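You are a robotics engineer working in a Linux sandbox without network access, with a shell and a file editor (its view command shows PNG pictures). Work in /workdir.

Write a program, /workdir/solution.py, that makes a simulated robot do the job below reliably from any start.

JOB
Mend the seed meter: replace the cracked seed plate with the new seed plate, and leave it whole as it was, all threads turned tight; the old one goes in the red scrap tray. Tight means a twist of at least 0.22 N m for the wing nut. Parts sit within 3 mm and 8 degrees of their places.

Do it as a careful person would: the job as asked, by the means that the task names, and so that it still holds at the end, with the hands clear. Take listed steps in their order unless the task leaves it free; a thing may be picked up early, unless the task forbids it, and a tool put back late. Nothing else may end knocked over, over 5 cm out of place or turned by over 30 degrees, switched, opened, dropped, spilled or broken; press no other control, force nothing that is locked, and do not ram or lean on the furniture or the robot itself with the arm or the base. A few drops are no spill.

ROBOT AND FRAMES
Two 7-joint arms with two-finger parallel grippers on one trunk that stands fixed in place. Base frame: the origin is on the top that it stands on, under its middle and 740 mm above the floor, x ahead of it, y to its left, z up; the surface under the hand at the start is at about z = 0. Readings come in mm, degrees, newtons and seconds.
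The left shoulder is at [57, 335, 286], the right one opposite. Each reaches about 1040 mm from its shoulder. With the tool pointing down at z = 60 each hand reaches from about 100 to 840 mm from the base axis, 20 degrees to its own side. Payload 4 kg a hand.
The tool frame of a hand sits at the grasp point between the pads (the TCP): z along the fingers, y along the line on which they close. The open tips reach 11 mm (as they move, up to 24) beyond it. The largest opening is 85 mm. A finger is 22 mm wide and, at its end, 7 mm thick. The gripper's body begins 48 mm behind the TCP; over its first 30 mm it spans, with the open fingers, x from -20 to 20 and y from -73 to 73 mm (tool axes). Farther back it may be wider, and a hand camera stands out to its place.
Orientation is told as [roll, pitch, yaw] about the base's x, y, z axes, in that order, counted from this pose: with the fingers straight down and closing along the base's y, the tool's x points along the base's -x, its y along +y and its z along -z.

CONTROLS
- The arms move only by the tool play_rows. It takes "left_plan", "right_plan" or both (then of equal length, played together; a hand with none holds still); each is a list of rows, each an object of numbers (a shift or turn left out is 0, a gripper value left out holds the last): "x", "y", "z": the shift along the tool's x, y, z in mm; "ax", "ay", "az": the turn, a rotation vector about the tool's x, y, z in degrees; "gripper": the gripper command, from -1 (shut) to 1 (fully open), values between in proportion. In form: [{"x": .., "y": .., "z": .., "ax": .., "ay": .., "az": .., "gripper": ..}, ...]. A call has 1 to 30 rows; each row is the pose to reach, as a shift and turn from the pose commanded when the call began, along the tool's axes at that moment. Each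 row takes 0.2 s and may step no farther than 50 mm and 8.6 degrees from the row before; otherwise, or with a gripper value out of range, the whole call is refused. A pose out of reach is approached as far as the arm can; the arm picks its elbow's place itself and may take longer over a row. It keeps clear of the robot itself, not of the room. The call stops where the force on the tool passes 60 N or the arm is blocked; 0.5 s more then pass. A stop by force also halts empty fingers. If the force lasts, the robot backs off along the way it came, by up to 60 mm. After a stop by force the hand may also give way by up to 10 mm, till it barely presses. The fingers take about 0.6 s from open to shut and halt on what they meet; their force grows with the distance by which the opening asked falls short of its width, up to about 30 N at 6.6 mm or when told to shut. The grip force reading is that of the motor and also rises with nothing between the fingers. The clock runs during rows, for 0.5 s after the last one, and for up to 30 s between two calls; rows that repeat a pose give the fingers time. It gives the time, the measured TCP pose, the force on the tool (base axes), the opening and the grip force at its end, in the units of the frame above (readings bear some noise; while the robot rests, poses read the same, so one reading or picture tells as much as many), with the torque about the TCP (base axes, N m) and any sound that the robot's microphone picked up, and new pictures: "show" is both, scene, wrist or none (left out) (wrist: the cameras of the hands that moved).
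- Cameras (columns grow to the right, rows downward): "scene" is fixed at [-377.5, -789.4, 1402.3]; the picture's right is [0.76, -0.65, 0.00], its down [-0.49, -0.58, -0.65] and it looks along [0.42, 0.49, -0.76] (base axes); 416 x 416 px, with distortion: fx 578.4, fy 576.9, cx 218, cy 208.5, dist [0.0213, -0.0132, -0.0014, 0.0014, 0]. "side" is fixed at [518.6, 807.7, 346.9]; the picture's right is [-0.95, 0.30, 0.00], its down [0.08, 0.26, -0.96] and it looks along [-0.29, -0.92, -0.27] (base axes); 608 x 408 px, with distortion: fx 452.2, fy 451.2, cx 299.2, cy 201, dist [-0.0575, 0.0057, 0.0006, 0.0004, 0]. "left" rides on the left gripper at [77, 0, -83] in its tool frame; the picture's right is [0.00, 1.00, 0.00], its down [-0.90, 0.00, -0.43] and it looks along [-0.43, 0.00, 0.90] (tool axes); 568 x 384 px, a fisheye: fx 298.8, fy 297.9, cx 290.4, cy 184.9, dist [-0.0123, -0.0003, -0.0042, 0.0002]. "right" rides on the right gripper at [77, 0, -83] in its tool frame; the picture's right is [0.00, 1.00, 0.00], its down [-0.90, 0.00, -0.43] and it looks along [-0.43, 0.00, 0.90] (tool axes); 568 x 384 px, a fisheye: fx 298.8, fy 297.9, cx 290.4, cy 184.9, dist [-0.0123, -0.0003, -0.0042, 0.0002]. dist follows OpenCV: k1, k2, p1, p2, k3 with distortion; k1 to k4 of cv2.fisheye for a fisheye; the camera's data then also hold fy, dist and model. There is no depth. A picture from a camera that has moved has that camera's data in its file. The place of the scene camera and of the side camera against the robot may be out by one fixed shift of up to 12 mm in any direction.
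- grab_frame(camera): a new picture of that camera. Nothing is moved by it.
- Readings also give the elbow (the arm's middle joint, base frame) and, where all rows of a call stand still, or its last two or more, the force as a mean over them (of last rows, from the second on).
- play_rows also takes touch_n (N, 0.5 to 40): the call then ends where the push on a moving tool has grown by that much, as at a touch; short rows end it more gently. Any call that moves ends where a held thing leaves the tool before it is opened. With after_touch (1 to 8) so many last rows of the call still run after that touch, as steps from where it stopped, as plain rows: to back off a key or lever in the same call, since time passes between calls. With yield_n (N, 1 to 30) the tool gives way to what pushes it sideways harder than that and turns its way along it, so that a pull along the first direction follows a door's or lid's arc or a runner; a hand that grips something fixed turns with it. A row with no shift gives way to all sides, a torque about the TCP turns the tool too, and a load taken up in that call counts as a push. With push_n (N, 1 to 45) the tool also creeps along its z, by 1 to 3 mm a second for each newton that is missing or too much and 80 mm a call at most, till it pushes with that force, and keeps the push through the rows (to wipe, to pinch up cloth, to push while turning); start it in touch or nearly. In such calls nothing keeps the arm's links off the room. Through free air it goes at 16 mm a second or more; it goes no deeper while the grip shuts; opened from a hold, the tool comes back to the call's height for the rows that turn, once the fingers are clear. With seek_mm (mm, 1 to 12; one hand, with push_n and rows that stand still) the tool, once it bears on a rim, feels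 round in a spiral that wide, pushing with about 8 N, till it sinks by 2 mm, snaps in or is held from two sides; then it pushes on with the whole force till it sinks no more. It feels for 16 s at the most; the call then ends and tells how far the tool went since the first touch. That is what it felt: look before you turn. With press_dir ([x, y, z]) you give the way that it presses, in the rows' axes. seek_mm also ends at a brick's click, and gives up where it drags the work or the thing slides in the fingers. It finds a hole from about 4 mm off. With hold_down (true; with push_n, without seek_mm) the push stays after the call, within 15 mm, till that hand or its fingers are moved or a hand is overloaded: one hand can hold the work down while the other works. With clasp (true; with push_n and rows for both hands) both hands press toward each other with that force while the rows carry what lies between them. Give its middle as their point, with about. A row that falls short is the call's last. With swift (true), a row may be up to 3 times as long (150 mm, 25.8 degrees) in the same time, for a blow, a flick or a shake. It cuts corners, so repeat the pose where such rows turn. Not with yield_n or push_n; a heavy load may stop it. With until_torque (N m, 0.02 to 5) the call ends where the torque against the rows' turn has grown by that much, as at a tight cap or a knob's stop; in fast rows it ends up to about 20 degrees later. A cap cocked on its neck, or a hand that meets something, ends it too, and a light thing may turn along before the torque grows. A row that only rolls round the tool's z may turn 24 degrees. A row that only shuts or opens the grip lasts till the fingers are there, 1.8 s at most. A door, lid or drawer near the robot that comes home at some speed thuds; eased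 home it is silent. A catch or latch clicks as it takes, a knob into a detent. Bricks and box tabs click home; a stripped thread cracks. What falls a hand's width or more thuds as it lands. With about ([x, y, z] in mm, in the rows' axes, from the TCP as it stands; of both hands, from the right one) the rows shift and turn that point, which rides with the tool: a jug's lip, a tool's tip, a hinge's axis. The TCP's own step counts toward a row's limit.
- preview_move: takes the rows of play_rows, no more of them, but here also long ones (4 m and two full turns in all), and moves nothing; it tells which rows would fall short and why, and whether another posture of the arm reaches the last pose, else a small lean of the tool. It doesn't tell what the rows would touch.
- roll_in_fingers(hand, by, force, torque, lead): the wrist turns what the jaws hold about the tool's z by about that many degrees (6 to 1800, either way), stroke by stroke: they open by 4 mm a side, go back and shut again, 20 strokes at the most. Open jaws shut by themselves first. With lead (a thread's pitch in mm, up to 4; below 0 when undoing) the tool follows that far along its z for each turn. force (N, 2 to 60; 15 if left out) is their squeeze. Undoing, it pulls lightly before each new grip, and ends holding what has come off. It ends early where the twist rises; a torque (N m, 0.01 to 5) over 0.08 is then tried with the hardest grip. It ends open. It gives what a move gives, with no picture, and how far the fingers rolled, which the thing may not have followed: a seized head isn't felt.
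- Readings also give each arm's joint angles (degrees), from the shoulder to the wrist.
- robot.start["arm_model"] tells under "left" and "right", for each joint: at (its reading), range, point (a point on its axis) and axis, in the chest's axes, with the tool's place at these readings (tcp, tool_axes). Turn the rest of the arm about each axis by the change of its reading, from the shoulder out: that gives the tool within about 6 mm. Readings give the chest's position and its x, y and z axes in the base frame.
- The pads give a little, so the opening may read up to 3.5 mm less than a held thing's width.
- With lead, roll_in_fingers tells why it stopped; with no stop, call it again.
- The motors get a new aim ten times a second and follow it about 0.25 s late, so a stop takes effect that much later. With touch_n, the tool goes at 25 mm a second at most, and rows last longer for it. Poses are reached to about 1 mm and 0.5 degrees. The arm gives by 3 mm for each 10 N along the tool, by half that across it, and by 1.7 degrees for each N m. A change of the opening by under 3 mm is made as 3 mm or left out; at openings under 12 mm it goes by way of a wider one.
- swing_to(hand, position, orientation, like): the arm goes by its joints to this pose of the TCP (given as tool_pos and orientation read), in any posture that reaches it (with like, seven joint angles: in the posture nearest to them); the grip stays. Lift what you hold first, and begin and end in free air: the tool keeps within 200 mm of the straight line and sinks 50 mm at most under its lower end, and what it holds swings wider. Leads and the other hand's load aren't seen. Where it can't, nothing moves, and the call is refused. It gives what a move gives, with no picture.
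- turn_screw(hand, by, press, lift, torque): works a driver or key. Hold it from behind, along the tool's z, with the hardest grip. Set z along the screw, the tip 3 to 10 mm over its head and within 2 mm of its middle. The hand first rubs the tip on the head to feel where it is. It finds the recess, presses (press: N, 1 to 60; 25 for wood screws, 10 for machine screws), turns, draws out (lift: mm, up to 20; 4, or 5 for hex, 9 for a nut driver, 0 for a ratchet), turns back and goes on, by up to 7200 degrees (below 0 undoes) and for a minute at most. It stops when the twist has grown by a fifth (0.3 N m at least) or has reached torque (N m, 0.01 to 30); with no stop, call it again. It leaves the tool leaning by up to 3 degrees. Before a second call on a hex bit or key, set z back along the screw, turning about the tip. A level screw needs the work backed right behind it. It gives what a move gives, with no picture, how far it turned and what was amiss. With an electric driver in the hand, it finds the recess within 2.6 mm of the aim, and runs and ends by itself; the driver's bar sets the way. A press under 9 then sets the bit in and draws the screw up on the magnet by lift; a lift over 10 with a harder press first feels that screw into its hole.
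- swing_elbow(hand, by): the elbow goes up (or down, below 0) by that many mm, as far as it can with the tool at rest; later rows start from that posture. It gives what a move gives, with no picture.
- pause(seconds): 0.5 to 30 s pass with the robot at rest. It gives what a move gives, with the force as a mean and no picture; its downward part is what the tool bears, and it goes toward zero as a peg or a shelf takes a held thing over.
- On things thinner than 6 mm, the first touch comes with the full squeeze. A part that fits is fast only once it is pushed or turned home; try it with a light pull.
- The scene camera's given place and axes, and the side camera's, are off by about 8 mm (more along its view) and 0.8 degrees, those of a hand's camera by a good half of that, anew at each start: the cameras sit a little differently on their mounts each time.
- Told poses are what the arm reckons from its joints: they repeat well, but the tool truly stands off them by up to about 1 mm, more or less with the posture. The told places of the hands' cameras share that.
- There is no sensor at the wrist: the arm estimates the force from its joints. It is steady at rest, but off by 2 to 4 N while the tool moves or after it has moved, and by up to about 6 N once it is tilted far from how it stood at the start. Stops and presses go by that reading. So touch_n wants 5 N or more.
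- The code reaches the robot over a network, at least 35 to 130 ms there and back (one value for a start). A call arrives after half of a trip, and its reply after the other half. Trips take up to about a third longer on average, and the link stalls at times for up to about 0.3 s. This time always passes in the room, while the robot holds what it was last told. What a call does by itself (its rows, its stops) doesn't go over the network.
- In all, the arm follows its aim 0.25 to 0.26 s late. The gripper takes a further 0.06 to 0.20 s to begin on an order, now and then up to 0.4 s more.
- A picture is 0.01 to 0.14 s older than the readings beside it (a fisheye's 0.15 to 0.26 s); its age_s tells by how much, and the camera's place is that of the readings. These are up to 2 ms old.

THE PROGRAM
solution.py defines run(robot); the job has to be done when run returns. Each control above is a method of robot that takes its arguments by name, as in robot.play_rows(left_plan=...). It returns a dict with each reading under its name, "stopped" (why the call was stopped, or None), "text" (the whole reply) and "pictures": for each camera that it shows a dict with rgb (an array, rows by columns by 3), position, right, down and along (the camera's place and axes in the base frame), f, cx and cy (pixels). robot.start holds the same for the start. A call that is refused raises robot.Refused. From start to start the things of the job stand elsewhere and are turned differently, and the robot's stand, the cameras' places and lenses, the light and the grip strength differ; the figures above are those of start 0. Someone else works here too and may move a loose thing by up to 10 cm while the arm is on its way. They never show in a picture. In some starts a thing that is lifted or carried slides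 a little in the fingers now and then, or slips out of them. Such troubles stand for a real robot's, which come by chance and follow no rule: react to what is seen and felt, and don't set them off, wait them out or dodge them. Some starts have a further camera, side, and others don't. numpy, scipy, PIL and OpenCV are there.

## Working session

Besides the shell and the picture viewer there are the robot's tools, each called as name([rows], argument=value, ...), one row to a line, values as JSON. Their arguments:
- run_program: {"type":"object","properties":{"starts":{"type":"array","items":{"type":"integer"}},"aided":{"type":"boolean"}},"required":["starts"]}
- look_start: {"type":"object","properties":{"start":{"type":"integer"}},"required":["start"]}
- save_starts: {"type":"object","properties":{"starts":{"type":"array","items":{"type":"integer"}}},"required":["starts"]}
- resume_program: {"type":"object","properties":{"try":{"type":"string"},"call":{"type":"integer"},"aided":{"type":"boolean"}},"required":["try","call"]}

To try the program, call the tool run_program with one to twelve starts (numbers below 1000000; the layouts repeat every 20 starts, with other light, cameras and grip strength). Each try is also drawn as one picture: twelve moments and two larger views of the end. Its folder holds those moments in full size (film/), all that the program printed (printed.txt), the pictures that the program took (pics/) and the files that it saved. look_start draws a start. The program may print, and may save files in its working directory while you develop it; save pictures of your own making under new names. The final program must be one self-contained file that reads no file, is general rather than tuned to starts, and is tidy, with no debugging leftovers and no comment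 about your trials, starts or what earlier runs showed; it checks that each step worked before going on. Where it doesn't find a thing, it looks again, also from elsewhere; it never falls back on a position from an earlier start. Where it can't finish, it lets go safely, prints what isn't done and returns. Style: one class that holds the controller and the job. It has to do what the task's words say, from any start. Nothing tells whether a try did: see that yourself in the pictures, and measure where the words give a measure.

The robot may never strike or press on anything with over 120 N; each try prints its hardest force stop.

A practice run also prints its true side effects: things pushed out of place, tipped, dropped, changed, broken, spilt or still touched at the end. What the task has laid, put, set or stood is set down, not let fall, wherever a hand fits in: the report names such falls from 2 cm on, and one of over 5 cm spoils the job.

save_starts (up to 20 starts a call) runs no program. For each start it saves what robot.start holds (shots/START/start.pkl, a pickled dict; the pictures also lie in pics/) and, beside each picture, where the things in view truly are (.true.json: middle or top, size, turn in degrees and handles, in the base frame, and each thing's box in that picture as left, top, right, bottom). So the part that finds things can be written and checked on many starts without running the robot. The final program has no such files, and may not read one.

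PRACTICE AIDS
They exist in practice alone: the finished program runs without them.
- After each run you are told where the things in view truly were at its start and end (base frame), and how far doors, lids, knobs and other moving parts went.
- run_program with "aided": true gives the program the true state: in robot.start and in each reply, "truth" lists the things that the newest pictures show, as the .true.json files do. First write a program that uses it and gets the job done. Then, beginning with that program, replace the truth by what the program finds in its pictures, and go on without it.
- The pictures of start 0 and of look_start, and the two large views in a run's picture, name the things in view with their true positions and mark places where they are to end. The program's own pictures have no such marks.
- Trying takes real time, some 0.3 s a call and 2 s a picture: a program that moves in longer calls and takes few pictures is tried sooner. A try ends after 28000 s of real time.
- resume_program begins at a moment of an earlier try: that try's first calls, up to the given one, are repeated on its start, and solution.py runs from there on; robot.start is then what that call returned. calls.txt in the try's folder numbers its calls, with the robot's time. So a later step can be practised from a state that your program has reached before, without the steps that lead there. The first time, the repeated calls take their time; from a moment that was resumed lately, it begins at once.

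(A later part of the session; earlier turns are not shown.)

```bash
    def call(self, control, **arguments):
        if self.state['time_s'] > self.deadline:
            raise TimeoutError('the time is up')
        try:
            reply = getattr(self.robot, control)(**arguments)
        except self.robot.Refused as refusal:
            raise RuntimeError(f'{control} was refused: {refusal}') from None
        self.state.update(reply)
        if self.held and self.opening() < THINGS[self.held].width - 8:
            name, self.held = self.held, None
            self.places[name] = self.load()
            self.lost.add(name)
            raise RuntimeError(f'the {name} slipped out of the fingers')
        return reply

    def reading(self, name):
        return np.array(self.state[f'{self.hand}_{name}'], float)

    def opening(self):
        return float(self.reading('gripper_width'))

    def tool(self):
        pose = shift(*self.reading('tool_pos'))
        pose[:3, :3] = Rotation.from_euler('xyz', self.reading('orientation'), degrees=True).as_matrix()
        return pose @ turn(y=180)

    def play(self, steps, opening=None, **options):
        """Plays rows, each a shift and a rotation vector. Tells whether they were stopped."""
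        rows = [dict(zip(('x', 'y', 'z', 'ax', 'ay', 'az'), map(float, step))) for step in steps]
        if opening is not None:
            rows[0]['gripper'] = float(np.clip(opening / 42.5 - 1, -1, 1))
        return bool(self.call('play_rows', **{f'{self.hand}_plan': rows}, **options)['stopped'])

    def grip(self, opening):
        self.play([np.zeros(6)] * 2, opening)

    def twist(self, angle, rise=0.0, opening=None, **options):
        """Sets the fingers, then rolls the tool clockwise about its axis while it rises."""
        count = math.ceil(abs(angle) / 22.6)
        shares = np.arange(0 if opening is not None else 1, count + 1) / count
        return self.play([[0, 0, -rise * share, 0, 0, angle * share] for share in shares], opening, **options)

    def move(self, goal, pace=45.0, settle=0, opening=None, **options):
        """Goes straight to the goal by rows of pace mm. A touch, if asked for, ends it early."""
        for _ in range(4):
            step = between(self.tool(), goal)
            count = max(1, math.ceil(np.linalg.norm(step[:3]) / pace), math.ceil(np.linalg.norm(step[3:]) / 8))
            shares = np.minimum(np.arange(1, count + settle + 1) / count, 1)[:30]
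            stopped = self.play(shares[:, None] * step, opening, **options)
            if stopped or shares[-1] == 1:
                break
        left = between(self.tool(), goal)
        if 'touch_n' not in options and (np.linalg.norm(left[:3]) > 6 or np.linalg.norm(left[3:]) > 4):
            self.failed_grips.append(goal)
            raise RuntimeError(f'the {self.hand} hand did not get where it was sent')

    def swing(self, goal):
        """Goes by the joints to the goal, with the elbow up."""
        angles = Rotation.from_matrix((goal @ turn(y=180))[:3, :3]).as_euler('xyz', degrees=True)
        self.call('swing_to', hand=self.hand, position=goal[:3, 3].tolist(), orientation=angles.tolist(),
                  like=self.posture(self.hand, goal)[1])


def run(robot):
    SeedMeterJob(robot).run()
E
python3 - <<'E'
s=open('/workdir/src/a_geometry.py').read()
s=s.replace('''def tilt_of(pose):''','''def heading_of(tool):
    """The yaw of a tool, told by the line on which its fingers close."""
    return math.degrees(math.atan2(-tool[0, 1], tool[1, 1]))


def tilt_of(pose):''')
open('/workdir/src/a_geometry.py','w').write(s)
E
cat > dev/harness.py <<'E'


# ---- development harness
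import pickle, time, traceback, sys
TN = {'nut': 'wing nut', 'cone': 'hub cone', 'brush': 'cut-off brush', 'new plate': 'seed plate', 'old plate': 'cracked seed plate', 'tray': 'red scrap tray'}
MID = {'nut': (0, 0, 11), 'cone': (0, 0, 10), 'brush': (-12.5, 0, 7), 'tray': (0, 0, 12.5)}
np.set_printoptions(precision=1, suppress=True, linewidth=220)
LOG = open('log.txt', 'w')
_print = print
def print(*a):
    _print(*a); log('##', *a)
def log(*a):
    _print(*a, file=LOG, flush=True)

class Dev(SeedMeterJob):
    count = 0; shots = 0; t0 = time.time(); truth = {}
    def call(self, control, **k):
        self.count += 1
        if self.count > 1500 or time.time() - self.t0 > REAL_LIMIT: raise SystemError('guard')
        who = [f.name for f in traceback.extract_stack()[:-1] if f.name not in ('call', 'play', '<lambda>', 'run', 'persist', '<module>', '_run_code', '_run_module_code', 'run_path', '_run_module_as_main')]
        held = self.held
        try:
            reply = super().call(control, **k)
        except Exception as e:
            log(self.count, '>'.join(who), 'EXC', e, self.state['text'][:300].replace('\n', ' | ') if held else ''); raise
        T = {t['name']: t for t in reply.get('truth') or [] if 'centre' in t}
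        extra = ''
        for n, tn in TN.items():
            if tn in T:
                c = np.array(T[tn]['centre']); old = self.truth.get(tn)
                if n == self.held: extra += f" load-err {carried(self.load(), np.array(MID.get(n, (0, 0, 11.)))) - c} tilt {T[tn]['tilt']}/{tilt_of(self.load()):.0f}"
                elif old and (np.linalg.norm(c - old['centre']) > 1.8 or abs(old['tilt'] - T[tn]['tilt']) > 2): extra += f" MOVED {n} {old['centre']}->{T[tn]['centre']} yaw {T[tn]['yaw']} tilt {T[tn]['tilt']}"
        self.truth.update(T)
        if control != 'grab_frame':
            snd = [x for x in reply['text'].split('\n') if 'sound' in x]
            log(self.count, f"{self.state['time_s']:.1f}", '>'.join(who[-4:]), self.hand[0], self.reading('tool_pos'), self.reading('orientation'), 'w', self.opening(), 'F', self.reading('force'), 'Tz', self.reading('wrist_torque')[2], 'J', self.reading('joint angles').round().astype(int), (reply['stopped'] or '')[:90], *snd, extra)
        else: self.last_reply = reply; self.extra = '>'.join(who[-4:]) + extra
        return reply
    def look(self):
        v = super().look(); self.shots += 1
        pickle.dump(dict(pic=self.last_reply['pictures'][self.hand], state={}, tool=v.tool, width=self.opening(), mount=self.mounts.get(self.hand, np.eye(4)), truth=self.last_reply.get('truth'),
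                         places=dict(self.places), lost=set(self.lost), held=self.held, hold=self.hold, who=self.extra), open(f'p{self.count:03d}.pkl', 'wb'))
        log(self.count, 'LOOK', self.extra)
        return v
    def note(self, name, match):
        t = self.truth.get(TN.get(name))
        if match[1] is not None: log('   note', name, f'{match[0]:.2f}', match[1][:3, 3], f'yaw {yaw_of(match[1]):.1f} tilt {tilt_of(match[1]):.1f}', t and ('err', carried(match[1], np.array(MID.get(name, (0, 0, 11.)))) - t['centre'], t['yaw'], t['tilt']))
        else: log('   note', name, 'none')
        return super().note(name, match)
    def look_at_load(self):
        h = self.hold; super().look_at_load(); d = between(inverse(h), inverse(self.hold)); t = self.truth.get(TN[self.held])
        log('   load', self.held, 'SLID' if np.linalg.norm(self.hold[:3, 3] - h[:3, 3]) > 1.2 or np.linalg.norm(d[3:]) > 2.5 else '', self.hold[:3, 3] - h[:3, 3], -d[3:], 'at', self.load()[:3, 3], f'yaw {yaw_of(self.load()):.1f} tilt {tilt_of(self.load()):.1f}')
    def track_meter(self, view):
        super().track_meter(view); log('   meter', self.places['meter'][:3, 3], f"{yaw_of(self.places['meter']):.2f}")
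    def gauge_camera(self):
        super().gauge_camera(); log('   gauge', between(np.eye(4), self.mounts[self.hand]), self.places['meter'][:3, 3], f"{yaw_of(self.places['meter']):.2f}")
    def plan(self, name, goals):
        p = super().plan(name, goals); log('   plan', name, p.hand, 'pick', p.pick[:3, 3], round(heading_of(p.pick)), 'lean', round(180 - tilt_of(p.pick)), 'goal', p.goal[:3, 3], round(heading_of(p.goal @ p.grip)), f'cost {p.cost:.0f}'); return p
    def proof_torque(self):
        q = super().proof_torque(); print(f'proof {q:.2f}'); return q
    def persist(self, title, step, attempts=7):
        log('==', title, self.state['time_s'], 'call', self.count); pickle.dump({k: v for k, v in vars(self).items() if k not in ('robot', 'state', 'last_reply', 'view')}, open(f's{self.count:03d}.pk', 'wb'))
        return super().persist(title, step, attempts)

def run(robot):
    job = Dev(robot)
    try: job.run()
    except SystemError: print('GUARD')
    except Exception: print(traceback.format_exc()[-900:])
    print('sim', job.state['time_s'], 'real', round(time.time() - job.t0), 'calls', job.count)
E
cat > dev/build.sh <<'E'
#!/bin/bash
# build.sh [real_limit] [extra file]  -> solution.py with the harness;  build.sh final -> plain
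cd /workdir; cat src/a_geometry.py src/b_things.py src/c_vision.py src/d_job.py > solution.py
if [ "$1" != final ]; then cat dev/harness.py >> solution.py; echo "REAL_LIMIT = ${1:-1500}" >> solution.py; [ -n "$2" ] && cat $2 >> solution.py; fi
python3 -m py_compile solution.py && wc -l solution.py
E
chmod +x dev/build.sh; dev/build.sh 200; python3 dev/t2.py | tail -24 | cut -c1-150; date
```

```text
1285 solution.py
005_start0/nut_held.pkl [0.81, 0.81, 0.74, 0.54, 0.78] vs hold0 [ 0.79  0.8  -0.71 -0.35 -0.1  -0.4 ] err [ 1.16  0.57 -0.51] 0.12
004_start0/a4.pkl [0.97, 0.95, 0.93, 0.76, 0.83] vs hold0 [ 1.01  0.13 -0.94  0.07 -0.15 -0.57] err [ 0.19  0.58 -0.84] 0.12
004_start0/a3.pkl [0.91, 0.96, 0.93, 0.71, 0.46] vs hold0 [ 1.03  0.66 -1.38 -0.59  1.02 -0.38] err [-0.27  1.05 -0.69] 0.12
006_start0/nut_held0.pkl [0.96, 0.94, 0.83, 0.71, 0.48] vs hold0 [ 0.07 -0.58  1.29  0.    0.3  -0.14] err [ 0.08  0.21 -0.01] 0.11
006_start0/nut_held1.pkl [0.97, 0.91, 0.97, 0.67, 0.57] vs hold0 [ 0.69 -0.69 -0.32  0.04 -0.05  0.16] err [-0.8   0.43 -1.22] 0.11
005_start0/cone_held.pkl [0.78, 0.79, 0.22, 0.27, 0.24] vs hold0 [ 0.48  0.43  0.34 -0.7  -0.16 -0.  ] err [0.06 1.05 0.34] 0.09
006_start0/cone_held0.pkl [0.76, 0.6, 0.23, 0.74, 0.31] vs hold0 [-0.57  0.37 -0.09 -0.1   0.08  0.01] err [0.04 0.77 0.21] 0.09
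006_start0/cone_held1.pkl [0.94, 0.95, 0.93, 0.26, 0.34] vs hold0 [-0.79  0.06 -0.45 -0.18 -0.31 -0.03] err [0.16 0.42 0.55] 0.09
005_start0/brush_held.pkl [0.91, 0.88, 0.89, 0.88, 0.51] vs hold0 [-1.27  0.6  -0.33 -0.15  0.53 -0.21] err [-0.    1.04  0.09] 0.12
006_start0/brush_held0.pkl [0.98, 0.98, 0.84, 0.62, 0.8] vs hold0 [-0.91  0.55 -1.83  0.11  3.01 -0.  ] err [-0.42 -0.02  0.02] 0.12
006_start0/brush_held1.pkl [0.93, 0.92, 0.87, 0.89, 0.55] vs hold0 [-0.14  0.49 -1.84  0.04  2.55 -0.01] err [ 0.18  0.88 -0.98] 0.12
005_start0/old_held.pkl [0.96, 0.96, 0.95, 0.41, 0.29] vs hold0 [-0.34  0.42  0.1   0.04  0.12 -0.04] err [-0.25  0.45 -0.4 ] 0.14
009_start1/brush_h0.pkl [0.73, 0.53, 0.61, 0.71, 0.51] vs hold0 [-0.84  0.37 -1.27  0.11  0.16 -0.27] err [-0.11 -0.14 -1.56] 0.12
009_start1/brush_h1.pkl [0.96, 0.93, 0.93, 0.88, 0.57] vs hold0 [-0.89  0.38 -1.24  0.15  0.24 -0.28] err [-0.25 -0.69 -0.72] 0.12
009_start2/brush_h0.pkl [0.93, 0.92, 0.92, 0.88, 0.84] vs hold0 [-1.85  0.61 -0.63 -0.41 -0.08  0.45] err [-0.77 -0.32 -1.18] 0.11
009_start2/brush_h1.pkl [0.96, 0.89, 0.93, 0.9, 0.86] vs hold0 [-1.89  0.65 -0.57 -0.42 -0.03  0.42] err [-1.49 -0.11 -0.46] 0.12
009_start4/brush_h0.pkl [0.91, 0.93, 0.9, 0.87, 0.83] vs hold0 [-1.92  0.16 -0.33 -0.08 -0.43  0.15] err [ 0.64 -0.65 -0.64] 0.12
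009_start4/brush_h1.pkl [0.91, 0.92, 0.88, 0.89, 0.83] vs hold0 [-1.89  0.14 -0.34 -0.08 -0.54  0.14] err [ 1.   -0.28 -0.14] 0.12
009_start8/brush_h0.pkl [0.92, 0.91, 0.89, 0.9, 0.49] vs hold0 [-1.01  0.64  0.11  0.04 -0.01 -0.72] err [-0.25 -0.2   0.  ] 0.14
009_start8/brush_h1.pkl [0.93, 0.9, 0.91, 0.88, 0.54] vs hold0 [-1.44  0.66  0.54 -0.01  0.53 -0.72] err [-0.88 -0.04 -0.38] 0.12
009_start11/brush_h0.pkl [0.93, 0.91, 0.93, 0.86, 0.64] vs hold0 [-0.39  0.12  0.19 -0.08 -0.16  0.59] err [-0.53 -0.38 -0.02] 0.13
009_start11/brush_h1.pkl [0.94, 0.95, 0.91, 0.44, 0.59] vs hold0 [-0.24  0.14  0.15 -0.14 -0.5   0.55] err [-0.21 -0.15  0.02] 0.14
009_start15/brush_h0.pkl [0.88, 0.9, 0.88, 0.53, 0.5] vs hold0 [-2.06  0.7   0.76 -0.34 -0.04  0.7 ] err [-0.64  0.47  0.12] 0.11
009_start15/brush_h1.pkl [0.93, 0.93, 0.91, 0.9, 0.51] vs hold0 [-2.18  0.68  0.82 -0.34  0.34  0.63] err [-0.4   1.14  0.4 ] 0.13
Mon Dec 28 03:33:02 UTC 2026
```

```bash
cd /workdir && wc -l src/*.py dev/*.py dev/*.sh && cat dev/build.sh && cat dev/harness.py
```

```text
   155 src/a_geometry.py
   113 src/b_things.py
   252 src/c_vision.py
   694 src/d_job.py
    47 dev/base.py
    13 dev/col.py
    10 dev/crop.py
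    95 dev/dims.py
    20 dev/e1.py
    29 dev/e2.py
    27 dev/e3.py
    41 dev/e4.py
    31 dev/e5.py
    27 dev/e6.py
    21 dev/e7.py
    52 dev/e8.py
    56 dev/edge.py
    25 dev/g1.py
    14 dev/g2.py
    43 dev/geo.py
    70 dev/harness.py
    31 dev/lib.py
    14 dev/mont.py
    17 dev/t1.py
    33 dev/t2.py
     5 dev/build.sh
  1935 total
#!/bin/bash
# build.sh [real_limit] [extra file]  -> solution.py with the harness;  build.sh final -> plain
cd /workdir; cat src/a_geometry.py src/b_things.py src/c_vision.py src/d_job.py > solution.py
if [ "$1" != final ]; then cat dev/harness.py >> solution.py; echo "REAL_LIMIT = ${1:-1500}" >> solution.py; [ -n "$2" ] && cat $2 >> solution.py; fi
python3 -m py_compile solution.py && wc -l solution.py


# ---- development harness
import pickle, time, traceback, sys
TN = {'nut': 'wing nut', 'cone': 'hub cone', 'brush': 'cut-off brush', 'new plate': 'seed plate', 'old plate': 'cracked seed plate', 'tray': 'red scrap tray'}
MID = {'nut': (0, 0, 11), 'cone': (0, 0, 10), 'brush': (-12.5, 0, 7), 'tray': (0, 0, 12.5)}
np.set_printoptions(precision=1, suppress=True, linewidth=220)
LOG = open('log.txt', 'w')
_print = print
def print(*a):
    _print(*a); log('##', *a)
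def log(*a):
    _print(*a, file=LOG, flush=True)

class Dev(SeedMeterJob):
    count = 0; shots = 0; t0 = time.time(); truth = {}
    def call(self, control, **k):
        self.count += 1
        if self.count > 1500 or time.time() - self.t0 > REAL_LIMIT: raise SystemError('guard')
        who = [f.name for f in traceback.extract_stack()[:-1] if f.name not in ('call', 'play', '<lambda>', 'run', 'persist', '<module>', '_run_code', '_run_module_code', 'run_path', '_run_module_as_main')]
        held = self.held
        try:
            reply = super().call(control, **k)
        except Exception as e:
            log(self.count, '>'.join(who), 'EXC', e, self.state['text'][:300].replace('\n', ' | ') if held else ''); raise
        T = {t['name']: t for t in reply.get('truth') or [] if 'centre' in t}
        extra = ''
        for n, tn in TN.items():
            if tn in T:
                c = np.array(T[tn]['centre']); old = self.truth.get(tn)
                if n == self.held: extra += f" load-err {carried(self.load(), np.array(MID.get(n, (0, 0, 11.)))) - c} tilt {T[tn]['tilt']}/{tilt_of(self.load()):.0f}"
                elif old and (np.linalg.norm(c - old['centre']) > 1.8 or abs(old['tilt'] - T[tn]['tilt']) > 2): extra += f" MOVED {n} {old['centre']}->{T[tn]['centre']} yaw {T[tn]['yaw']} tilt {T[tn]['tilt']}"
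        self.truth.update(T)
        if control != 'grab_frame':
            snd = [x for x in reply['text'].split('\n') if 'sound' in x]
            log(self.count, f"{self.state['time_s']:.1f}", '>'.join(who[-4:]), self.hand[0], self.reading('tool_pos'), self.reading('orientation'), 'w', self.opening(), 'F', self.reading('force'), 'Tz', self.reading('wrist_torque')[2], 'J', self.reading('joint angles').round().astype(int), (reply['stopped'] or '')[:90], *snd, extra)
        else: self.last_reply = reply; self.extra = '>'.join(who[-4:]) + extra
        return reply
    def look(self):
        v = super().look(); self.shots += 1
        pickle.dump(dict(pic=self.last_reply['pictures'][self.hand], state={}, tool=v.tool, width=self.opening(), mount=self.mounts.get(self.hand, np.eye(4)), truth=self.last_reply.get('truth'),
                         places=dict(self.places), lost=set(self.lost), held=self.held, hold=self.hold, who=self.extra), open(f'p{self.count:03d}.pkl', 'wb'))
        log(self.count, 'LOOK', self.extra)
        return v
    def note(self, name, match):
        t = self.truth.get(TN.get(name))
        if match[1] is not None: log('   note', name, f'{match[0]:.2f}', match[1][:3, 3], f'yaw {yaw_of(match[1]):.1f} tilt {tilt_of(match[1]):.1f}', t and ('err', carried(match[1], np.array(MID.get(name, (0, 0, 11.)))) - t['centre'], t['yaw'], t['tilt']))
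        else: log('   note', name, 'none')
        return super().note(name, match)
    def look_at_load(self):
        h = self.hold; super().look_at_load(); d = between(inverse(h), inverse(self.hold)); t = self.truth.get(TN[self.held])
        log('   load', self.held, 'SLID' if np.linalg.norm(self.hold[:3, 3] - h[:3, 3]) > 1.2 or np.linalg.norm(d[3:]) > 2.5 else '', self.hold[:3, 3] - h[:3, 3], -d[3:], 'at', self.load()[:3, 3], f'yaw {yaw_of(self.load()):.1f} tilt {tilt_of(self.load()):.1f}')
    def track_meter(self, view):
        super().track_meter(view); log('   meter', self.places['meter'][:3, 3], f"{yaw_of(self.places['meter']):.2f}")
    def gauge_camera(self):
        super().gauge_camera(); log('   gauge', between(np.eye(4), self.mounts[self.hand]), self.places['meter'][:3, 3], f"{yaw_of(self.places['meter']):.2f}")
    def plan(self, name, goals):
        p = super().plan(name, goals); log('   plan', name, p.hand, 'pick', p.pick[:3, 3], round(heading_of(p.pick)), 'lean', round(180 - tilt_of(p.pick)), 'goal', p.goal[:3, 3], round(heading_of(p.goal @ p.grip)), f'cost {p.cost:.0f}'); return p
    def proof_torque(self):
        q = super().proof_torque(); print(f'proof {q:.2f}'); return q
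    def persist(self, title, step, attempts=7):
        log('==', title, self.state['time_s'], 'call', self.count); pickle.dump({k: v for k, v in vars(self).items() if k not in ('robot', 'state', 'last_reply', 'view')}, open(f's{self.count:03d}.pk', 'wb'))
        return super().persist(title, step, attempts)

def run(robot):
    job = Dev(robot)
    try: job.run()
    except SystemError: print('GUARD')
    except Exception: print(traceback.format_exc()[-900:])
    print('sim', job.state['time_s'], 'real', round(time.time() - job.t0), 'calls', job.count)
```

```bash
cd /workdir && cat src/a_geometry.py src/b_things.py
```

```text
"""Mends the seed meter: takes it apart, swaps the seed plate and builds it up again.

Lengths are in mm, angles in degrees, and poses are 4 x 4 matrices in the base frame.
"""
import itertools
import math
from types import SimpleNamespace

import cv2
import numpy as np
from scipy.spatial import ConvexHull
from scipy.spatial.transform import Rotation


# ---------------------------------------------------------------- poses

def shift(x=0.0, y=0.0, z=0.0):
    pose = np.eye(4)
    pose[:3, 3] = x, y, z
    return pose


def turn(x=0.0, y=0.0, z=0.0):
    """The pose that turns by a rotation vector."""
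    pose = np.eye(4)
    pose[:3, :3] = cv2.Rodrigues(np.radians([x, y, z]))[0]
    return pose


def motion(step):
    """The pose for a shift and a rotation vector."""
    return shift(*step[:3]) @ turn(*step[3:])


def inverse(pose):
    return np.linalg.inv(pose)


def between(start, end):
    """The shift and rotation vector from one pose to another, in the axes of the first."""
    step = inverse(start) @ end
    return np.r_[step[:3, 3], Rotation.from_matrix(step[:3, :3]).as_rotvec(degrees=True)]


def nudged(pose, step, axes=np.eye(4)):
    """The pose shifted, and turned about its own origin, along the given axes."""
    frame = axes.copy()
    frame[:3, 3] = pose[:3, 3]
    return frame @ motion(step) @ inverse(frame) @ pose


def at_height(pose, z):
    return shift(z=z - pose[2, 3]) @ pose


def carried(pose, points):
    return points @ pose[:3, :3].T + pose[:3, 3]


def unit(vectors):
    return vectors / (np.linalg.norm(vectors, axis=-1, keepdims=True) + 1e-12)


def wrapped(angle, period=360.0):
    return (angle + period / 2) % period - period / 2


def yaw_of(pose):
    return math.degrees(math.atan2(pose[1, 0] - pose[0, 1], pose[0, 0] + pose[1, 1]))


def heading_of(tool):
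    """The yaw of a tool, told by the line on which its fingers close."""
    return math.degrees(math.atan2(-tool[0, 1], tool[1, 1]))


def tilt_of(pose):
    return math.degrees(math.acos(np.clip(pose[2, 2], -1, 1)))


def tool_pose(position, yaw=0.0, pitch=0.0):
    """A tool pose with the fingers down, leaning by pitch about the line on which they close."""
    return shift(*position) @ turn(z=yaw) @ turn(y=180 + pitch)


# ---------------------------------------------------------------- shapes

def circle(radius, corners=32, centre=(0.0, 0.0)):
    angles = np.arange(corners) * 2 * np.pi / corners
    return radius * np.c_[np.cos(angles), np.sin(angles)] + centre


def rectangle(x0, x1, y0, y1):
    return np.array([[x0, y0], [x1, y0], [x1, y1], [x0, y1]], float)


def loft(*layers, kind='solid', pose=np.eye(4), spacing=2.0):
    """A piece of a shape, from (outline, z) layers.

    A 'solid' is convex, has edges and hides what is behind it. A 'shell' or a 'hole' only has
    edges, and a 'filler' only hides. An edge is a row of point, tangent, the normals of the two
    faces that meet there, and two flags for shell and hole.
    """
    rings = np.array([carried(pose, np.c_[outline, np.full(len(outline), z)]) for outline, z in layers])
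    onward = np.roll(rings, -1, axis=1)
    sides = unit(np.cross((onward - rings)[:-1], np.diff(rings, axis=0))) * (-1 if kind == 'hole' else 1)
    cap = np.broadcast_to(pose[:3, 2], rings[:1].shape)
    faces = np.concatenate([-cap, sides, cap])
    lines = np.concatenate([
        np.concatenate([rings, onward, faces[:-1], faces[1:]], axis=2),
        np.concatenate([rings[:-1], rings[1:], np.roll(sides, 1, axis=1), sides], axis=2),
    ][:1 if kind == 'hole' else 2]).reshape(-1, 12)
    spans = lines[:, 3:6] - lines[:, :3]
    counts = np.maximum(1, np.round(np.linalg.norm(spans, axis=1) / spacing)).astype(int)
    line = np.repeat(np.arange(len(lines)), counts)
    share = np.concatenate([(np.arange(count) + 0.5) / count for count in counts])
    edges = np.c_[lines[line, :3] + share[:, None] * spans[line], unit(spans)[line], lines[line, 6:],
                  np.tile([kind == 'shell', kind == 'hole'], (len(line), 1))]
    hulls = []
    if kind in ('solid', 'filler'):
        hulls = [np.unique(ConvexHull(rings.reshape(-1, 3)).equations.round(4), axis=0)]
    return SimpleNamespace(edges=edges[:0 if kind == 'filler' else None], hulls=hulls, points=edges[:, :3])


def prism(outline, z0, z1, **options):
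    return loft((outline, z0), (outline, z1), **options)


def joined(*pieces):
    return SimpleNamespace(edges=np.vstack([piece.edges for piece in pieces]),
                           hulls=[hull for piece in pieces for hull in piece.hulls],
                           points=np.vstack([piece.points for piece in pieces]))


def first_hit(shape, pose, origin, targets, shrink=0.0):
    """Where the rays from origin enter the shape, as shares of the way to their targets."""
    back = inverse(pose)
    origin, targets = carried(back, origin), carried(back, targets)
    nearest = np.full(len(targets), np.inf)
    for hull in shape.hulls:
        start = hull[:, :3] @ origin + hull[:, 3] + shrink
        fall = (origin - targets) @ hull[:, :3].T + 1e-9
        share = start / fall
        enter = np.where(fall > 0, share, -np.inf).max(axis=1)
        leave = np.where(fall < 0, share, np.inf).min(axis=1)
        nearest = np.minimum(nearest, np.where((enter < leave) & (leave > 0), enter, np.inf))
    return nearest


def gap_to(shape, pose, points):
    """How far at least the nearest of the points is from the shape."""
    points = carried(inverse(pose), points)
    return min((points @ hull[:, :3].T + hull[:, 3]).max(axis=1).min() for hull in shape.hulls)


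# ---------------------------------------------------------------- the things of the job

TRAY_FLOOR = 4.0
THREAD_PITCH = 1.25
THREAD_LENGTH = 8.0


def meter_shape():
    """The bare meter about its axis, with x toward the pins of the brush."""
    return joined(
        prism(rectangle(-100, 100, -94.8, 94.8), 0, 7.5, spacing=5),
        prism(circle(69.9, 96), 27.8, 41.8, kind='shell', spacing=5),
        prism(circle(62.4, 96), 36, 41.8, kind='hole', spacing=5),
        prism(circle(69.9, 24), 27.8, 36, kind='filler', spacing=20),
        prism(rectangle(64.4, 89.2, -27.7, 27.7), 28, 43.9, spacing=4),
        prism(circle(10.4, 6), 36, 54, kind='filler', spacing=20),
        prism(circle(4, 8), 54, 92, kind='filler', spacing=20),
        *[prism(circle(2.9, 8, (77, y)), 44, 56, kind='filler', spacing=20) for y in (-16, 16)])


def tray_shape():
    corner = np.array([[1, 0.91], [0.973, 0.973], [0.91, 1]])
    outline = np.vstack([corner @ turn(z=yaw)[:2, :2].T for yaw in range(0, 360, 90)])
    return joined(
        loft((86.4 * outline, 0), (88.5 * outline, 25), kind='shell', spacing=6),
        prism(86 * outline, 0, TRAY_FLOOR, kind='filler', spacing=50),
        *[prism(rectangle(83, 86, -84, 84), 0, 24, kind='filler', pose=turn(z=yaw), spacing=50)
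          for yaw in range(0, 360, 90)])


def plate_shape():
    """A seed plate: a disc with twelve notches and a boss with a six-sided bore."""
    arc, rim = np.radians(np.linspace(-70, -290, 8)), np.radians(np.linspace(4.6, 25.4, 7)[1:-1])
    tooth = np.vstack([np.c_[58 + 5.1 * np.cos(arc), 5.1 * np.sin(arc)], 60 * np.c_[np.cos(rim), np.sin(rim)]])
    outline = np.vstack([tooth @ turn(z=yaw)[:2, :2].T for yaw in range(0, 360, 30)])
    return joined(
        prism(outline, 0, 5, kind='shell', spacing=5),
        prism(circle(60), 0, 5, kind='filler', spacing=20),
        prism(circle(18.8), 5, 22, spacing=3),
        prism(circle(11.2, 6), 0, 22, kind='hole', spacing=1.5))


def brush_shape():
    """The cut-off brush about the middle between its two holes, with its tongue toward -x."""
    return joined(
        prism(rectangle(-10.85, 10.85, -25.8, 25.8), 0.4, 15.9),
        prism(rectangle(-35.5, -10.5, -19.6, 19.6), 6.9, 15.3),
        *[prism(circle(3.5, 16, (0, y)), 0.4, 15.9, kind='hole') for y in (-16, 16)])


def cone_shape():
    return joined(
        loft((circle(25.85, 48), 0), (circle(25.85, 48), 12), (circle(4.4, 48), 20), spacing=3),
        prism(circle(4.4, 24), 0, 20, kind='hole'))


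def nut_shape():
    """The wing nut, with its wings along x."""
    wing = np.array([[7, 1.7], [19.7, 6.4], [21.9, 17.8], [20.6, 20.8], [12.4, 21.8], [7, 11]])
    return joined(
        loft((circle(9.35), 0), (circle(8.1), 13)),
        prism(circle(4.1, 24), 0, 13, kind='hole'),
        *[prism(wing, -1.9, 1.9, pose=turn(z=yaw) @ turn(x=90), spacing=1.5) for yaw in (0, 180)])


def tip_length(opening):
    """How far the finger tips reach beyond the TCP."""
    return float(np.interp(opening, [17, 36, 52, 70, 85], [24.5, 23.6, 21, 16.5, 11]))


def hand_shape(opening):
    """The fingers, their links and the palm, in the tool frame."""
    tip, inner = tip_length(opening), opening / 2
    layers = [(rectangle(-19, 19, 8, 48 + opening / 4), -75),
              (rectangle(-14, 14, inner + 5, inner + 27), tip - 50),
              (rectangle(-11.3, 11.3, inner, inner + 13), tip - 37),
              (rectangle(-11.3, 11.3, inner, inner + 7.5), tip + 0.3)]
    return joined(prism(rectangle(-38, 38, -45, 45), -140, -72, kind='filler', spacing=20),
                  *[loft(*layers[i:i + 2], kind='filler', pose=turn(z=yaw), spacing=6)
                    for i in range(3) for yaw in (0, 180)])


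def thing(shape, colour, patch, symmetry, **handling):
    """Describes a thing.

    patch: inner radius, outer radius and middle of what it shows of its colour from above.
    symmetry: the turn about its z after which it looks the same, 0 if it is round.
    seat: its pose on the meter. entries: the heights at which its holes meet stud, shaft or pins.
    grips: the tool's yaws on it. floor: the lowest that the finger tips may go on it.
    width: the opening while it is held. room: the opening that passes it.
    """
    return SimpleNamespace(shape=shape, colour=colour, patch=patch, symmetry=symmetry, **handling)


WRIST = joined(prism(rectangle(50, 108, -48, 48), -125, -68, kind='filler', spacing=20),
               prism(circle(50, 12), -340, -140, kind='filler', spacing=30))
ARM_COLUMN = prism(circle(58, 12), 0, 700, kind='filler', spacing=200)
PLATE = dict(shape=plate_shape(), patch=(22, 56, (0, 0, 5)), symmetry=60, seat=shift(z=36), entries=(92, 54),
             grips=range(0, 360, 60), floor=7.3, width=33.6, room=60)
THINGS = {
    'meter': thing(meter_shape(), 'yellow', (61, 71, (0, 0, 40)), 360),
    'tray': thing(tray_shape(), 'red', (62, 95, (0, 0, 12)), 90),
    'old plate': thing(colour='pale', **PLATE),
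    'new plate': thing(colour='green', **PLATE),
    'brush': thing(brush_shape(), 'dark', (0, 22, (-11, 0, 12)), 360, seat=shift(77, 0, 44), entries=(56,),
                   grips=(0, 180), floor=2.5, width=52, room=72),
    'cone': thing(cone_shape(), 'pale', (6, 24, (0, 0, 13)), 0, seat=shift(z=58), entries=(92,),
                  grips=range(0, 360, 30), floor=2, width=52, room=72),
    'nut': thing(nut_shape(), 'yellow', (0, 12, (0, 0, 10)), 180, seat=shift(z=78), entries=(92,),
                 grips=(22.5, 157.5, 202.5, 337.5), floor=3.5, width=17, room=54),
}
```

```bash
cd /workdir && cat src/c_vision.py
```

```text
# ---------------------------------------------------------------- pictures

BENCH_COLOUR = np.array([100.0, 124.0, 150.0])
BENCH_CELL = 4.0
BENCH_GRID = np.stack(np.meshgrid(np.arange(-156, 660, BENCH_CELL), np.arange(-696, 696, BENCH_CELL), [0.0],
                                  indexing='ij'), axis=-1)[:, :, 0]
RESTING = (5, 5, 0.3, 0.3, 0.3, 8)


def colour_masks(rgb):
    """Sorts the pixels by colour, with the blue bench as the reference for white and brightness."""
    hue, strength, value = cv2.split(cv2.cvtColor(rgb, cv2.COLOR_RGB2HSV))
    bench = (abs(hue - 212) < 22) & (strength > 0.17) & (value > 60)
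    if bench.sum() > 2000:
        rgb = (rgb * BENCH_COLOUR / np.median(rgb[bench], axis=0)).astype(np.float32)
        hue, strength, value = cv2.split(cv2.cvtColor(rgb, cv2.COLOR_RGB2HSV))
    masks = {
        'bench': (abs(hue - 212) < 25) & (strength > 0.2) & (value > 70),
        'green': (abs(hue - 132) < 38) & (strength > 0.25) & (value > 35),
        'red': (abs(wrapped(hue - 3)) < 17) & (strength > 0.35) & (value > 50),
        'yellow': (abs(hue - 48) < 26) & (strength > 0.3) & (value > 45),
        'pale': (strength < 0.24) & (value > 120),
        'dark': (strength < 0.35) & (value < 88),
    }
    return {name: mask.astype(np.float32) for name, mask in masks.items()}


def make_view(picture, tool, opening):
    """A hand camera's picture, made ready for matching colours and edges."""
    rgb = cv2.GaussianBlur(picture['rgb'].astype(np.float32), (0, 0), 0.6)
    tone = np.sqrt(rgb * 255)
    dx, dy = (cv2.Sobel(tone, cv2.CV_32F, *order) / 8 for order in ((1, 0), (0, 1)))
    energy = (dx * dx + dy * dy).sum(axis=2)
    grain = max(2.0, 2.5 * math.sqrt(np.median(energy)))
    lines = np.dstack([(dx * dx - dy * dy).sum(axis=2), (2 * dx * dy).sum(axis=2)])
    told = shift(*picture['position'])
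    axes = np.column_stack([picture['right'], picture['down'], picture['along']])
    told[:3, :3] = Rotation.from_matrix(axes).as_matrix()
    return SimpleNamespace(
        rgb=rgb, masks=colour_masks(cv2.GaussianBlur(rgb, (0, 0), 0.8)), grain=grain,
        lines=lines / (energy + 4 * grain ** 2)[..., None], told=told, eye=told,
        tool=tool, fingers=hand_shape(opening), bend=np.r_[np.asarray(picture['dist'])[::-1], 1.0],
        focal=np.array([picture['f'], picture['fy']]), centre=np.array([picture['cx'], picture['cy']]))


def mounted(view, mount):
    """The view with the camera's true seat on the hand."""
    return SimpleNamespace(**{**vars(view), 'eye': view.told @ mount})


def project(view, points):
    local = (points - view.eye[:3, 3]) @ view.eye[:3, :3]
    radius = np.hypot(local[..., 0], local[..., 1]) + 1e-9
    angle = np.minimum(np.arctan2(radius, local[..., 2]), 1.5)
    scale = angle * np.polyval(view.bend, angle ** 2) / radius
    return local[..., :2] * scale[..., None] * view.focal + view.centre


def in_frame(view, pixels, margin=3):
    height, width = view.rgb.shape[:2]
    inside = ((pixels >= margin) & (pixels < [width - 1 - margin, height - 1 - margin])).all(axis=-1)
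    return inside & (np.linalg.norm((pixels - view.centre) / view.focal, axis=-1) < 1.02)


def sample(image, pixels, how=cv2.INTER_LINEAR):
    """The image at a two-dimensional array of pixels."""
    return cv2.remap(image, pixels.astype(np.float32), None, how, borderMode=cv2.BORDER_REPLICATE)


def seen_edges(view, shape, pose, others=()):
    """The shape's edges that the view should show: point, tangent and outward, and which are bold."""
    eye = view.eye[:3, 3]
    edges = shape.edges
    sight = unit(carried(inverse(pose), eye) - edges[:, :3])
    first, second = (edges[:, 6:9] * sight).sum(axis=1), (edges[:, 9:12] * sight).sum(axis=1)
    outline = (first > 0) != (second > 0)
    crease = (np.minimum(first, second) > 0.15) & ((edges[:, 6:9] * edges[:, 9:12]).sum(axis=1) < 0.75)
    keep = (outline | crease) & (abs((edges[:, 3:6] * sight).sum(axis=1)) < 0.95)
    edges, outline, sight = edges[keep], outline[keep], sight[keep]
    outward = unit(np.cross(edges[:, 3:6], sight))
    outward *= np.sign((outward * (edges[:, 6:9] + edges[:, 9:12])).sum(axis=1, keepdims=True))
    points, beside = carried(pose, edges[:, :3]), carried(pose, edges[:, :3] + outward)
    keep = in_frame(view, project(view, points)) & (first_hit(shape, pose, eye, points, 0.2) > 0.998)
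    for other, place in [*others, (view.fingers, view.tool)]:
        keep &= first_hit(other, place, eye, points, 0.3) > 0.995
    free = np.isinf(first_hit(shape, pose, eye, beside)) | (edges[:, 12] > 0)
    bold = ((outline & free) | (edges[:, 13] > 0)) & np.isinf(first_hit(view.fingers, view.tool, eye, beside))
    return np.c_[edges[:, :6], outward][keep], bold[keep]


def edge_pixels(view, edges, pose):
    """Where the edges lie in the picture, and their normals there."""
    pixels = project(view, carried(pose, edges[:, :3]))
    along = unit(project(view, carried(pose, edges[:, :3] + 0.1 * edges[:, 3:6])) - pixels)
    return pixels, along[:, ::-1] * [1, -1]


def match_edges(view, pixels, normals, reach):
    """The best step in colour across each edge within reach: its offset, and how clear it is."""
    offsets = np.arange(-reach - 1, reach + 1.01, 0.5)
    across = pixels[:, None] + offsets[:, None] * normals[:, None]
    along = (normals[:, ::-1] * [1, -1])[:, None]
    colours = sum(sample(view.rgb, across + k * along, cv2.INTER_CUBIC) for k in (-1, 0, 1)) / 3
    colours *= 8 / np.sqrt(colours.mean(axis=(1, 2), keepdims=True).clip(20))
    steps, offsets = np.linalg.norm(colours[:, 2:] - colours[:, :-2], axis=2), offsets[1:-1]
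    peaks = (steps[:, 1:-1] >= steps[:, :-2]) & (steps[:, 1:-1] > steps[:, 2:])
    merit = peaks * np.sqrt(steps[:, 1:-1]) * np.exp(-0.5 * (offsets[1:-1] / reach) ** 2)
    best, row = merit.argmax(axis=1) + 1, np.arange(len(pixels))
    before, step, after = steps[row, best - 1], steps[row, best], steps[row, best + 1]
    finer = np.clip(0.25 * (before - after) / np.minimum(before - 2 * step + after, -1e-6), -0.25, 0.25)
    return offsets[best] + finer, peaks[row, best - 1] * np.clip((step / view.grain - 0.7) / 2, 0, 1)


def fit_edges(scene_at, spread, reaches=(5, 4, 3, 2, 1.5, 1.5)):
    """Finds the numbers, near zero within their spread, at which a model's edges meet those seen.

    scene_at(numbers) lists (view, shape, pose, others). Also gives the share of the bold edges met.
    """
    spread = np.asarray(spread, float)
    numbers, share = np.zeros(len(spread)), 0.0
    for reach in reaches:
        found = []
        for view, shape, pose, others in scene_at(numbers):
            edges, bold = seen_edges(view, shape, pose, others)
            pixels, normals = edge_pixels(view, edges, pose)
            offsets, clear = match_edges(view, pixels, normals, reach) if len(edges) else np.zeros((2, 0))
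            found.append((edges[:, :3], pixels + offsets[:, None] * normals, normals, clear, bold))
        _, targets, normals, clear, bold = map(np.concatenate, zip(*found))
        if bold.sum() < 15:
            return numbers, 0.0

        def misses(trial):
            pixels = [project(view, carried(pose, seen[0]))
                      for (view, _, pose, _), seen in zip(scene_at(trial), found)]
            return ((np.vstack(pixels) - targets) * normals).sum(axis=1)

        miss = misses(numbers)
        slopes = np.column_stack([(misses(numbers + step) - miss) / 0.01 for step in 0.01 * np.eye(len(spread))])
        step = np.zeros(len(spread))
        for scale in np.geomspace(reach, reach / 4, 6):
            weights = clear * np.where(bold, 0.25, 0.1) / (1 + ((miss + slopes @ step) / scale) ** 2)
            step = -np.linalg.solve(slopes.T @ (weights[:, None] * slopes) + np.diag(spread ** -2.0),
                                    slopes.T @ (weights * miss) + numbers * spread ** -2.0)
        numbers = numbers + step
        share = float(np.mean(((abs(miss + slopes @ step) < 0.7) & (clear > 0.2))[bold]))
    return numbers, share


def colour_share(view, item, edges, pose, offsets=np.zeros((1, 3))):
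    """How much of the inside of these edges has the thing's colour, for each offset of the pose."""
    inside = carried(pose, edges[:, :3] - 1.5 * edges[:, 6:9])
    return sample(view.masks[item.colour], project(view, inside + offsets[:, None])).mean(axis=1)


def rough_poses(view, item, poses, offsets, step, others=(), count=5):
    """The few best matches among the poses, each tried at all the offsets, which lie step apart."""
    distance = np.linalg.norm(poses[0][:3, 3] - view.eye[:3, 3])
    lines = cv2.GaussianBlur(view.lines, (0, 0), max(0.7, 0.4 * step * view.focal[0] / distance))
    matches = []
    for pose in poses:
        edges, bold = seen_edges(view, item.shape, pose, others)
        if bold.sum() < 15:
            continue
        edges, bold = edges[::len(edges) // 200 + 1], bold[::len(edges) // 200 + 1]
        across, down = edge_pixels(view, edges, pose)[1].T
        seen = sample(lines, project(view, carried(pose, edges[:, :3]) + offsets[:, None]))
        agreement = (seen * np.c_[across ** 2 - down ** 2, 2 * across * down]).sum(axis=2)
        scores = np.average(agreement, axis=1, weights=np.where(bold, 1.0, 0.6))
        scores += 0.3 * colour_share(view, item, edges, pose, offsets)
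        matches.append((scores.max(), shift(*offsets[scores.argmax()]) @ pose))
    return [pose for _, pose in sorted(matches, key=lambda match: -match[0])[:count]]


def fine_pose(view, item, pose, spread, others=(), axes=np.eye(4), reaches=(4, 3, 2, 1.5, 1.5)):
    """Fits the thing's pose, which may change by about spread along the axes. Gives a merit and the pose."""
    step, share = fit_edges(lambda step: [(view, item.shape, nudged(pose, step, axes), others)], spread, reaches)
    pose = nudged(pose, step, axes)
    edges, bold = seen_edges(view, item.shape, pose, others)
    if bold.sum() < 15:
        return 0.0, pose
    return share * min(1.0, 0.2 + 1.6 * colour_share(view, item, edges[bold], pose)[0]), pose


def best_of(matches):
    return max(matches, key=lambda match: match[0], default=(0.0, None))


def offset_grid(reach, step, first=(1, 0, 0), second=(0, 1, 0)):
    steps = np.arange(-reach, reach + step / 2, step)
    return (steps[:, None, None] * first + steps[None, :, None] * second).reshape(-1, 3)


def resting_pose(view, item, guess, reach, others=()):
    """Looks for a thing that rests within reach of the guess, turned any way about the vertical."""
    middle = shift(*carried(guess, np.array(item.patch[2], float)))
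    round_one = item.symmetry == 0 and tilt_of(guess) < 20
    period = item.symmetry if tilt_of(guess) < 20 else 360
    yaws = [0] if round_one else np.arange(0, period, 4 if item.patch[1] > 50 else 10)
    poses = [middle @ turn(z=yaw) @ inverse(middle) @ guess for yaw in yaws]
    step = max(2.0, reach / 8)
    return best_of(fine_pose(view, item, pose, RESTING, others)
                   for pose in rough_poses(view, item, poses, offset_grid(reach, step), step, others))


def hidden_cells(view, things, margin, height=0.0):
    """The bench's cells, raised by height, that these (shape, pose) hide when grown by the margin."""
    coarse = BENCH_GRID[1::3, 1::3] + [0, 0, height]
    hidden = np.zeros(coarse.shape[:2], np.uint8)
    for shape, pose in things:
        hits = first_hit(shape, pose, view.eye[:3, 3], coarse.reshape(-1, 3), -margin)
        hidden |= (hits < 1.1).reshape(hidden.shape)
    return cv2.resize(hidden, BENCH_GRID.shape[1::-1], interpolation=cv2.INTER_NEAREST) > 0


def bench_map(view, colour, height=0.0):
    """Which of the bench's cells, raised by height, show this colour, and which are in sight."""
    pixels = project(view, BENCH_GRID + [0, 0, height])
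    in_sight = in_frame(view, pixels) & ~hidden_cells(view, [(view.fingers, view.tool)], 2.5, height)
    return (sample(view.masks[colour], pixels) > 0.5) & in_sight, in_sight


def room_map(blocked):
    """The distance of each cell from the blocked ones, below zero inside them. Specks don't count."""
    blocked = cv2.morphologyEx(blocked.astype(np.uint8), cv2.MORPH_OPEN, np.ones((3, 3), np.uint8))
    return BENCH_CELL * (cv2.distanceTransform(1 - blocked, cv2.DIST_L2, 5).clip(0, 1000)
                         - cv2.distanceTransform(blocked, cv2.DIST_L2, 5).clip(0, 1000))


def map_values(cells, points):
    index = np.round((points[..., :2] - BENCH_GRID[0, 0, :2]) / BENCH_CELL).astype(int)
    index = index.clip(0, np.array(cells.shape) - 1)
    return cells[index[..., 0], index[..., 1]]


def patches(view, item, allowed=True, floor=0.0, count=3):
    """The few places that best show a patch of the thing's colour and size, as upright poses."""
    inner, outer, middle = item.patch
    reach = int((outer + 24) / BENCH_CELL)
    radius = BENCH_CELL * np.hypot(*np.mgrid[-reach:reach + 1, -reach:reach + 1])
    inside, around = (radius >= inner) & (radius <= outer), (radius > outer + 12) & (radius <= outer + 24)
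    cells = bench_map(view, item.colour, floor + middle[2])[0] & allowed
    scores = cv2.filter2D(cells.astype(np.float32), -1, inside / inside.sum() - around / around.sum())
    found = []
    for _ in range(count):
        cell = np.unravel_index(scores.argmax(), scores.shape)
        if scores[cell] < 0.25:
            break
        found.append(shift(*(BENCH_GRID[cell] + [-middle[0], 0, floor])))
        scores[np.linalg.norm(BENCH_GRID - BENCH_GRID[cell], axis=2) < outer + 12] = 0
    return found
```

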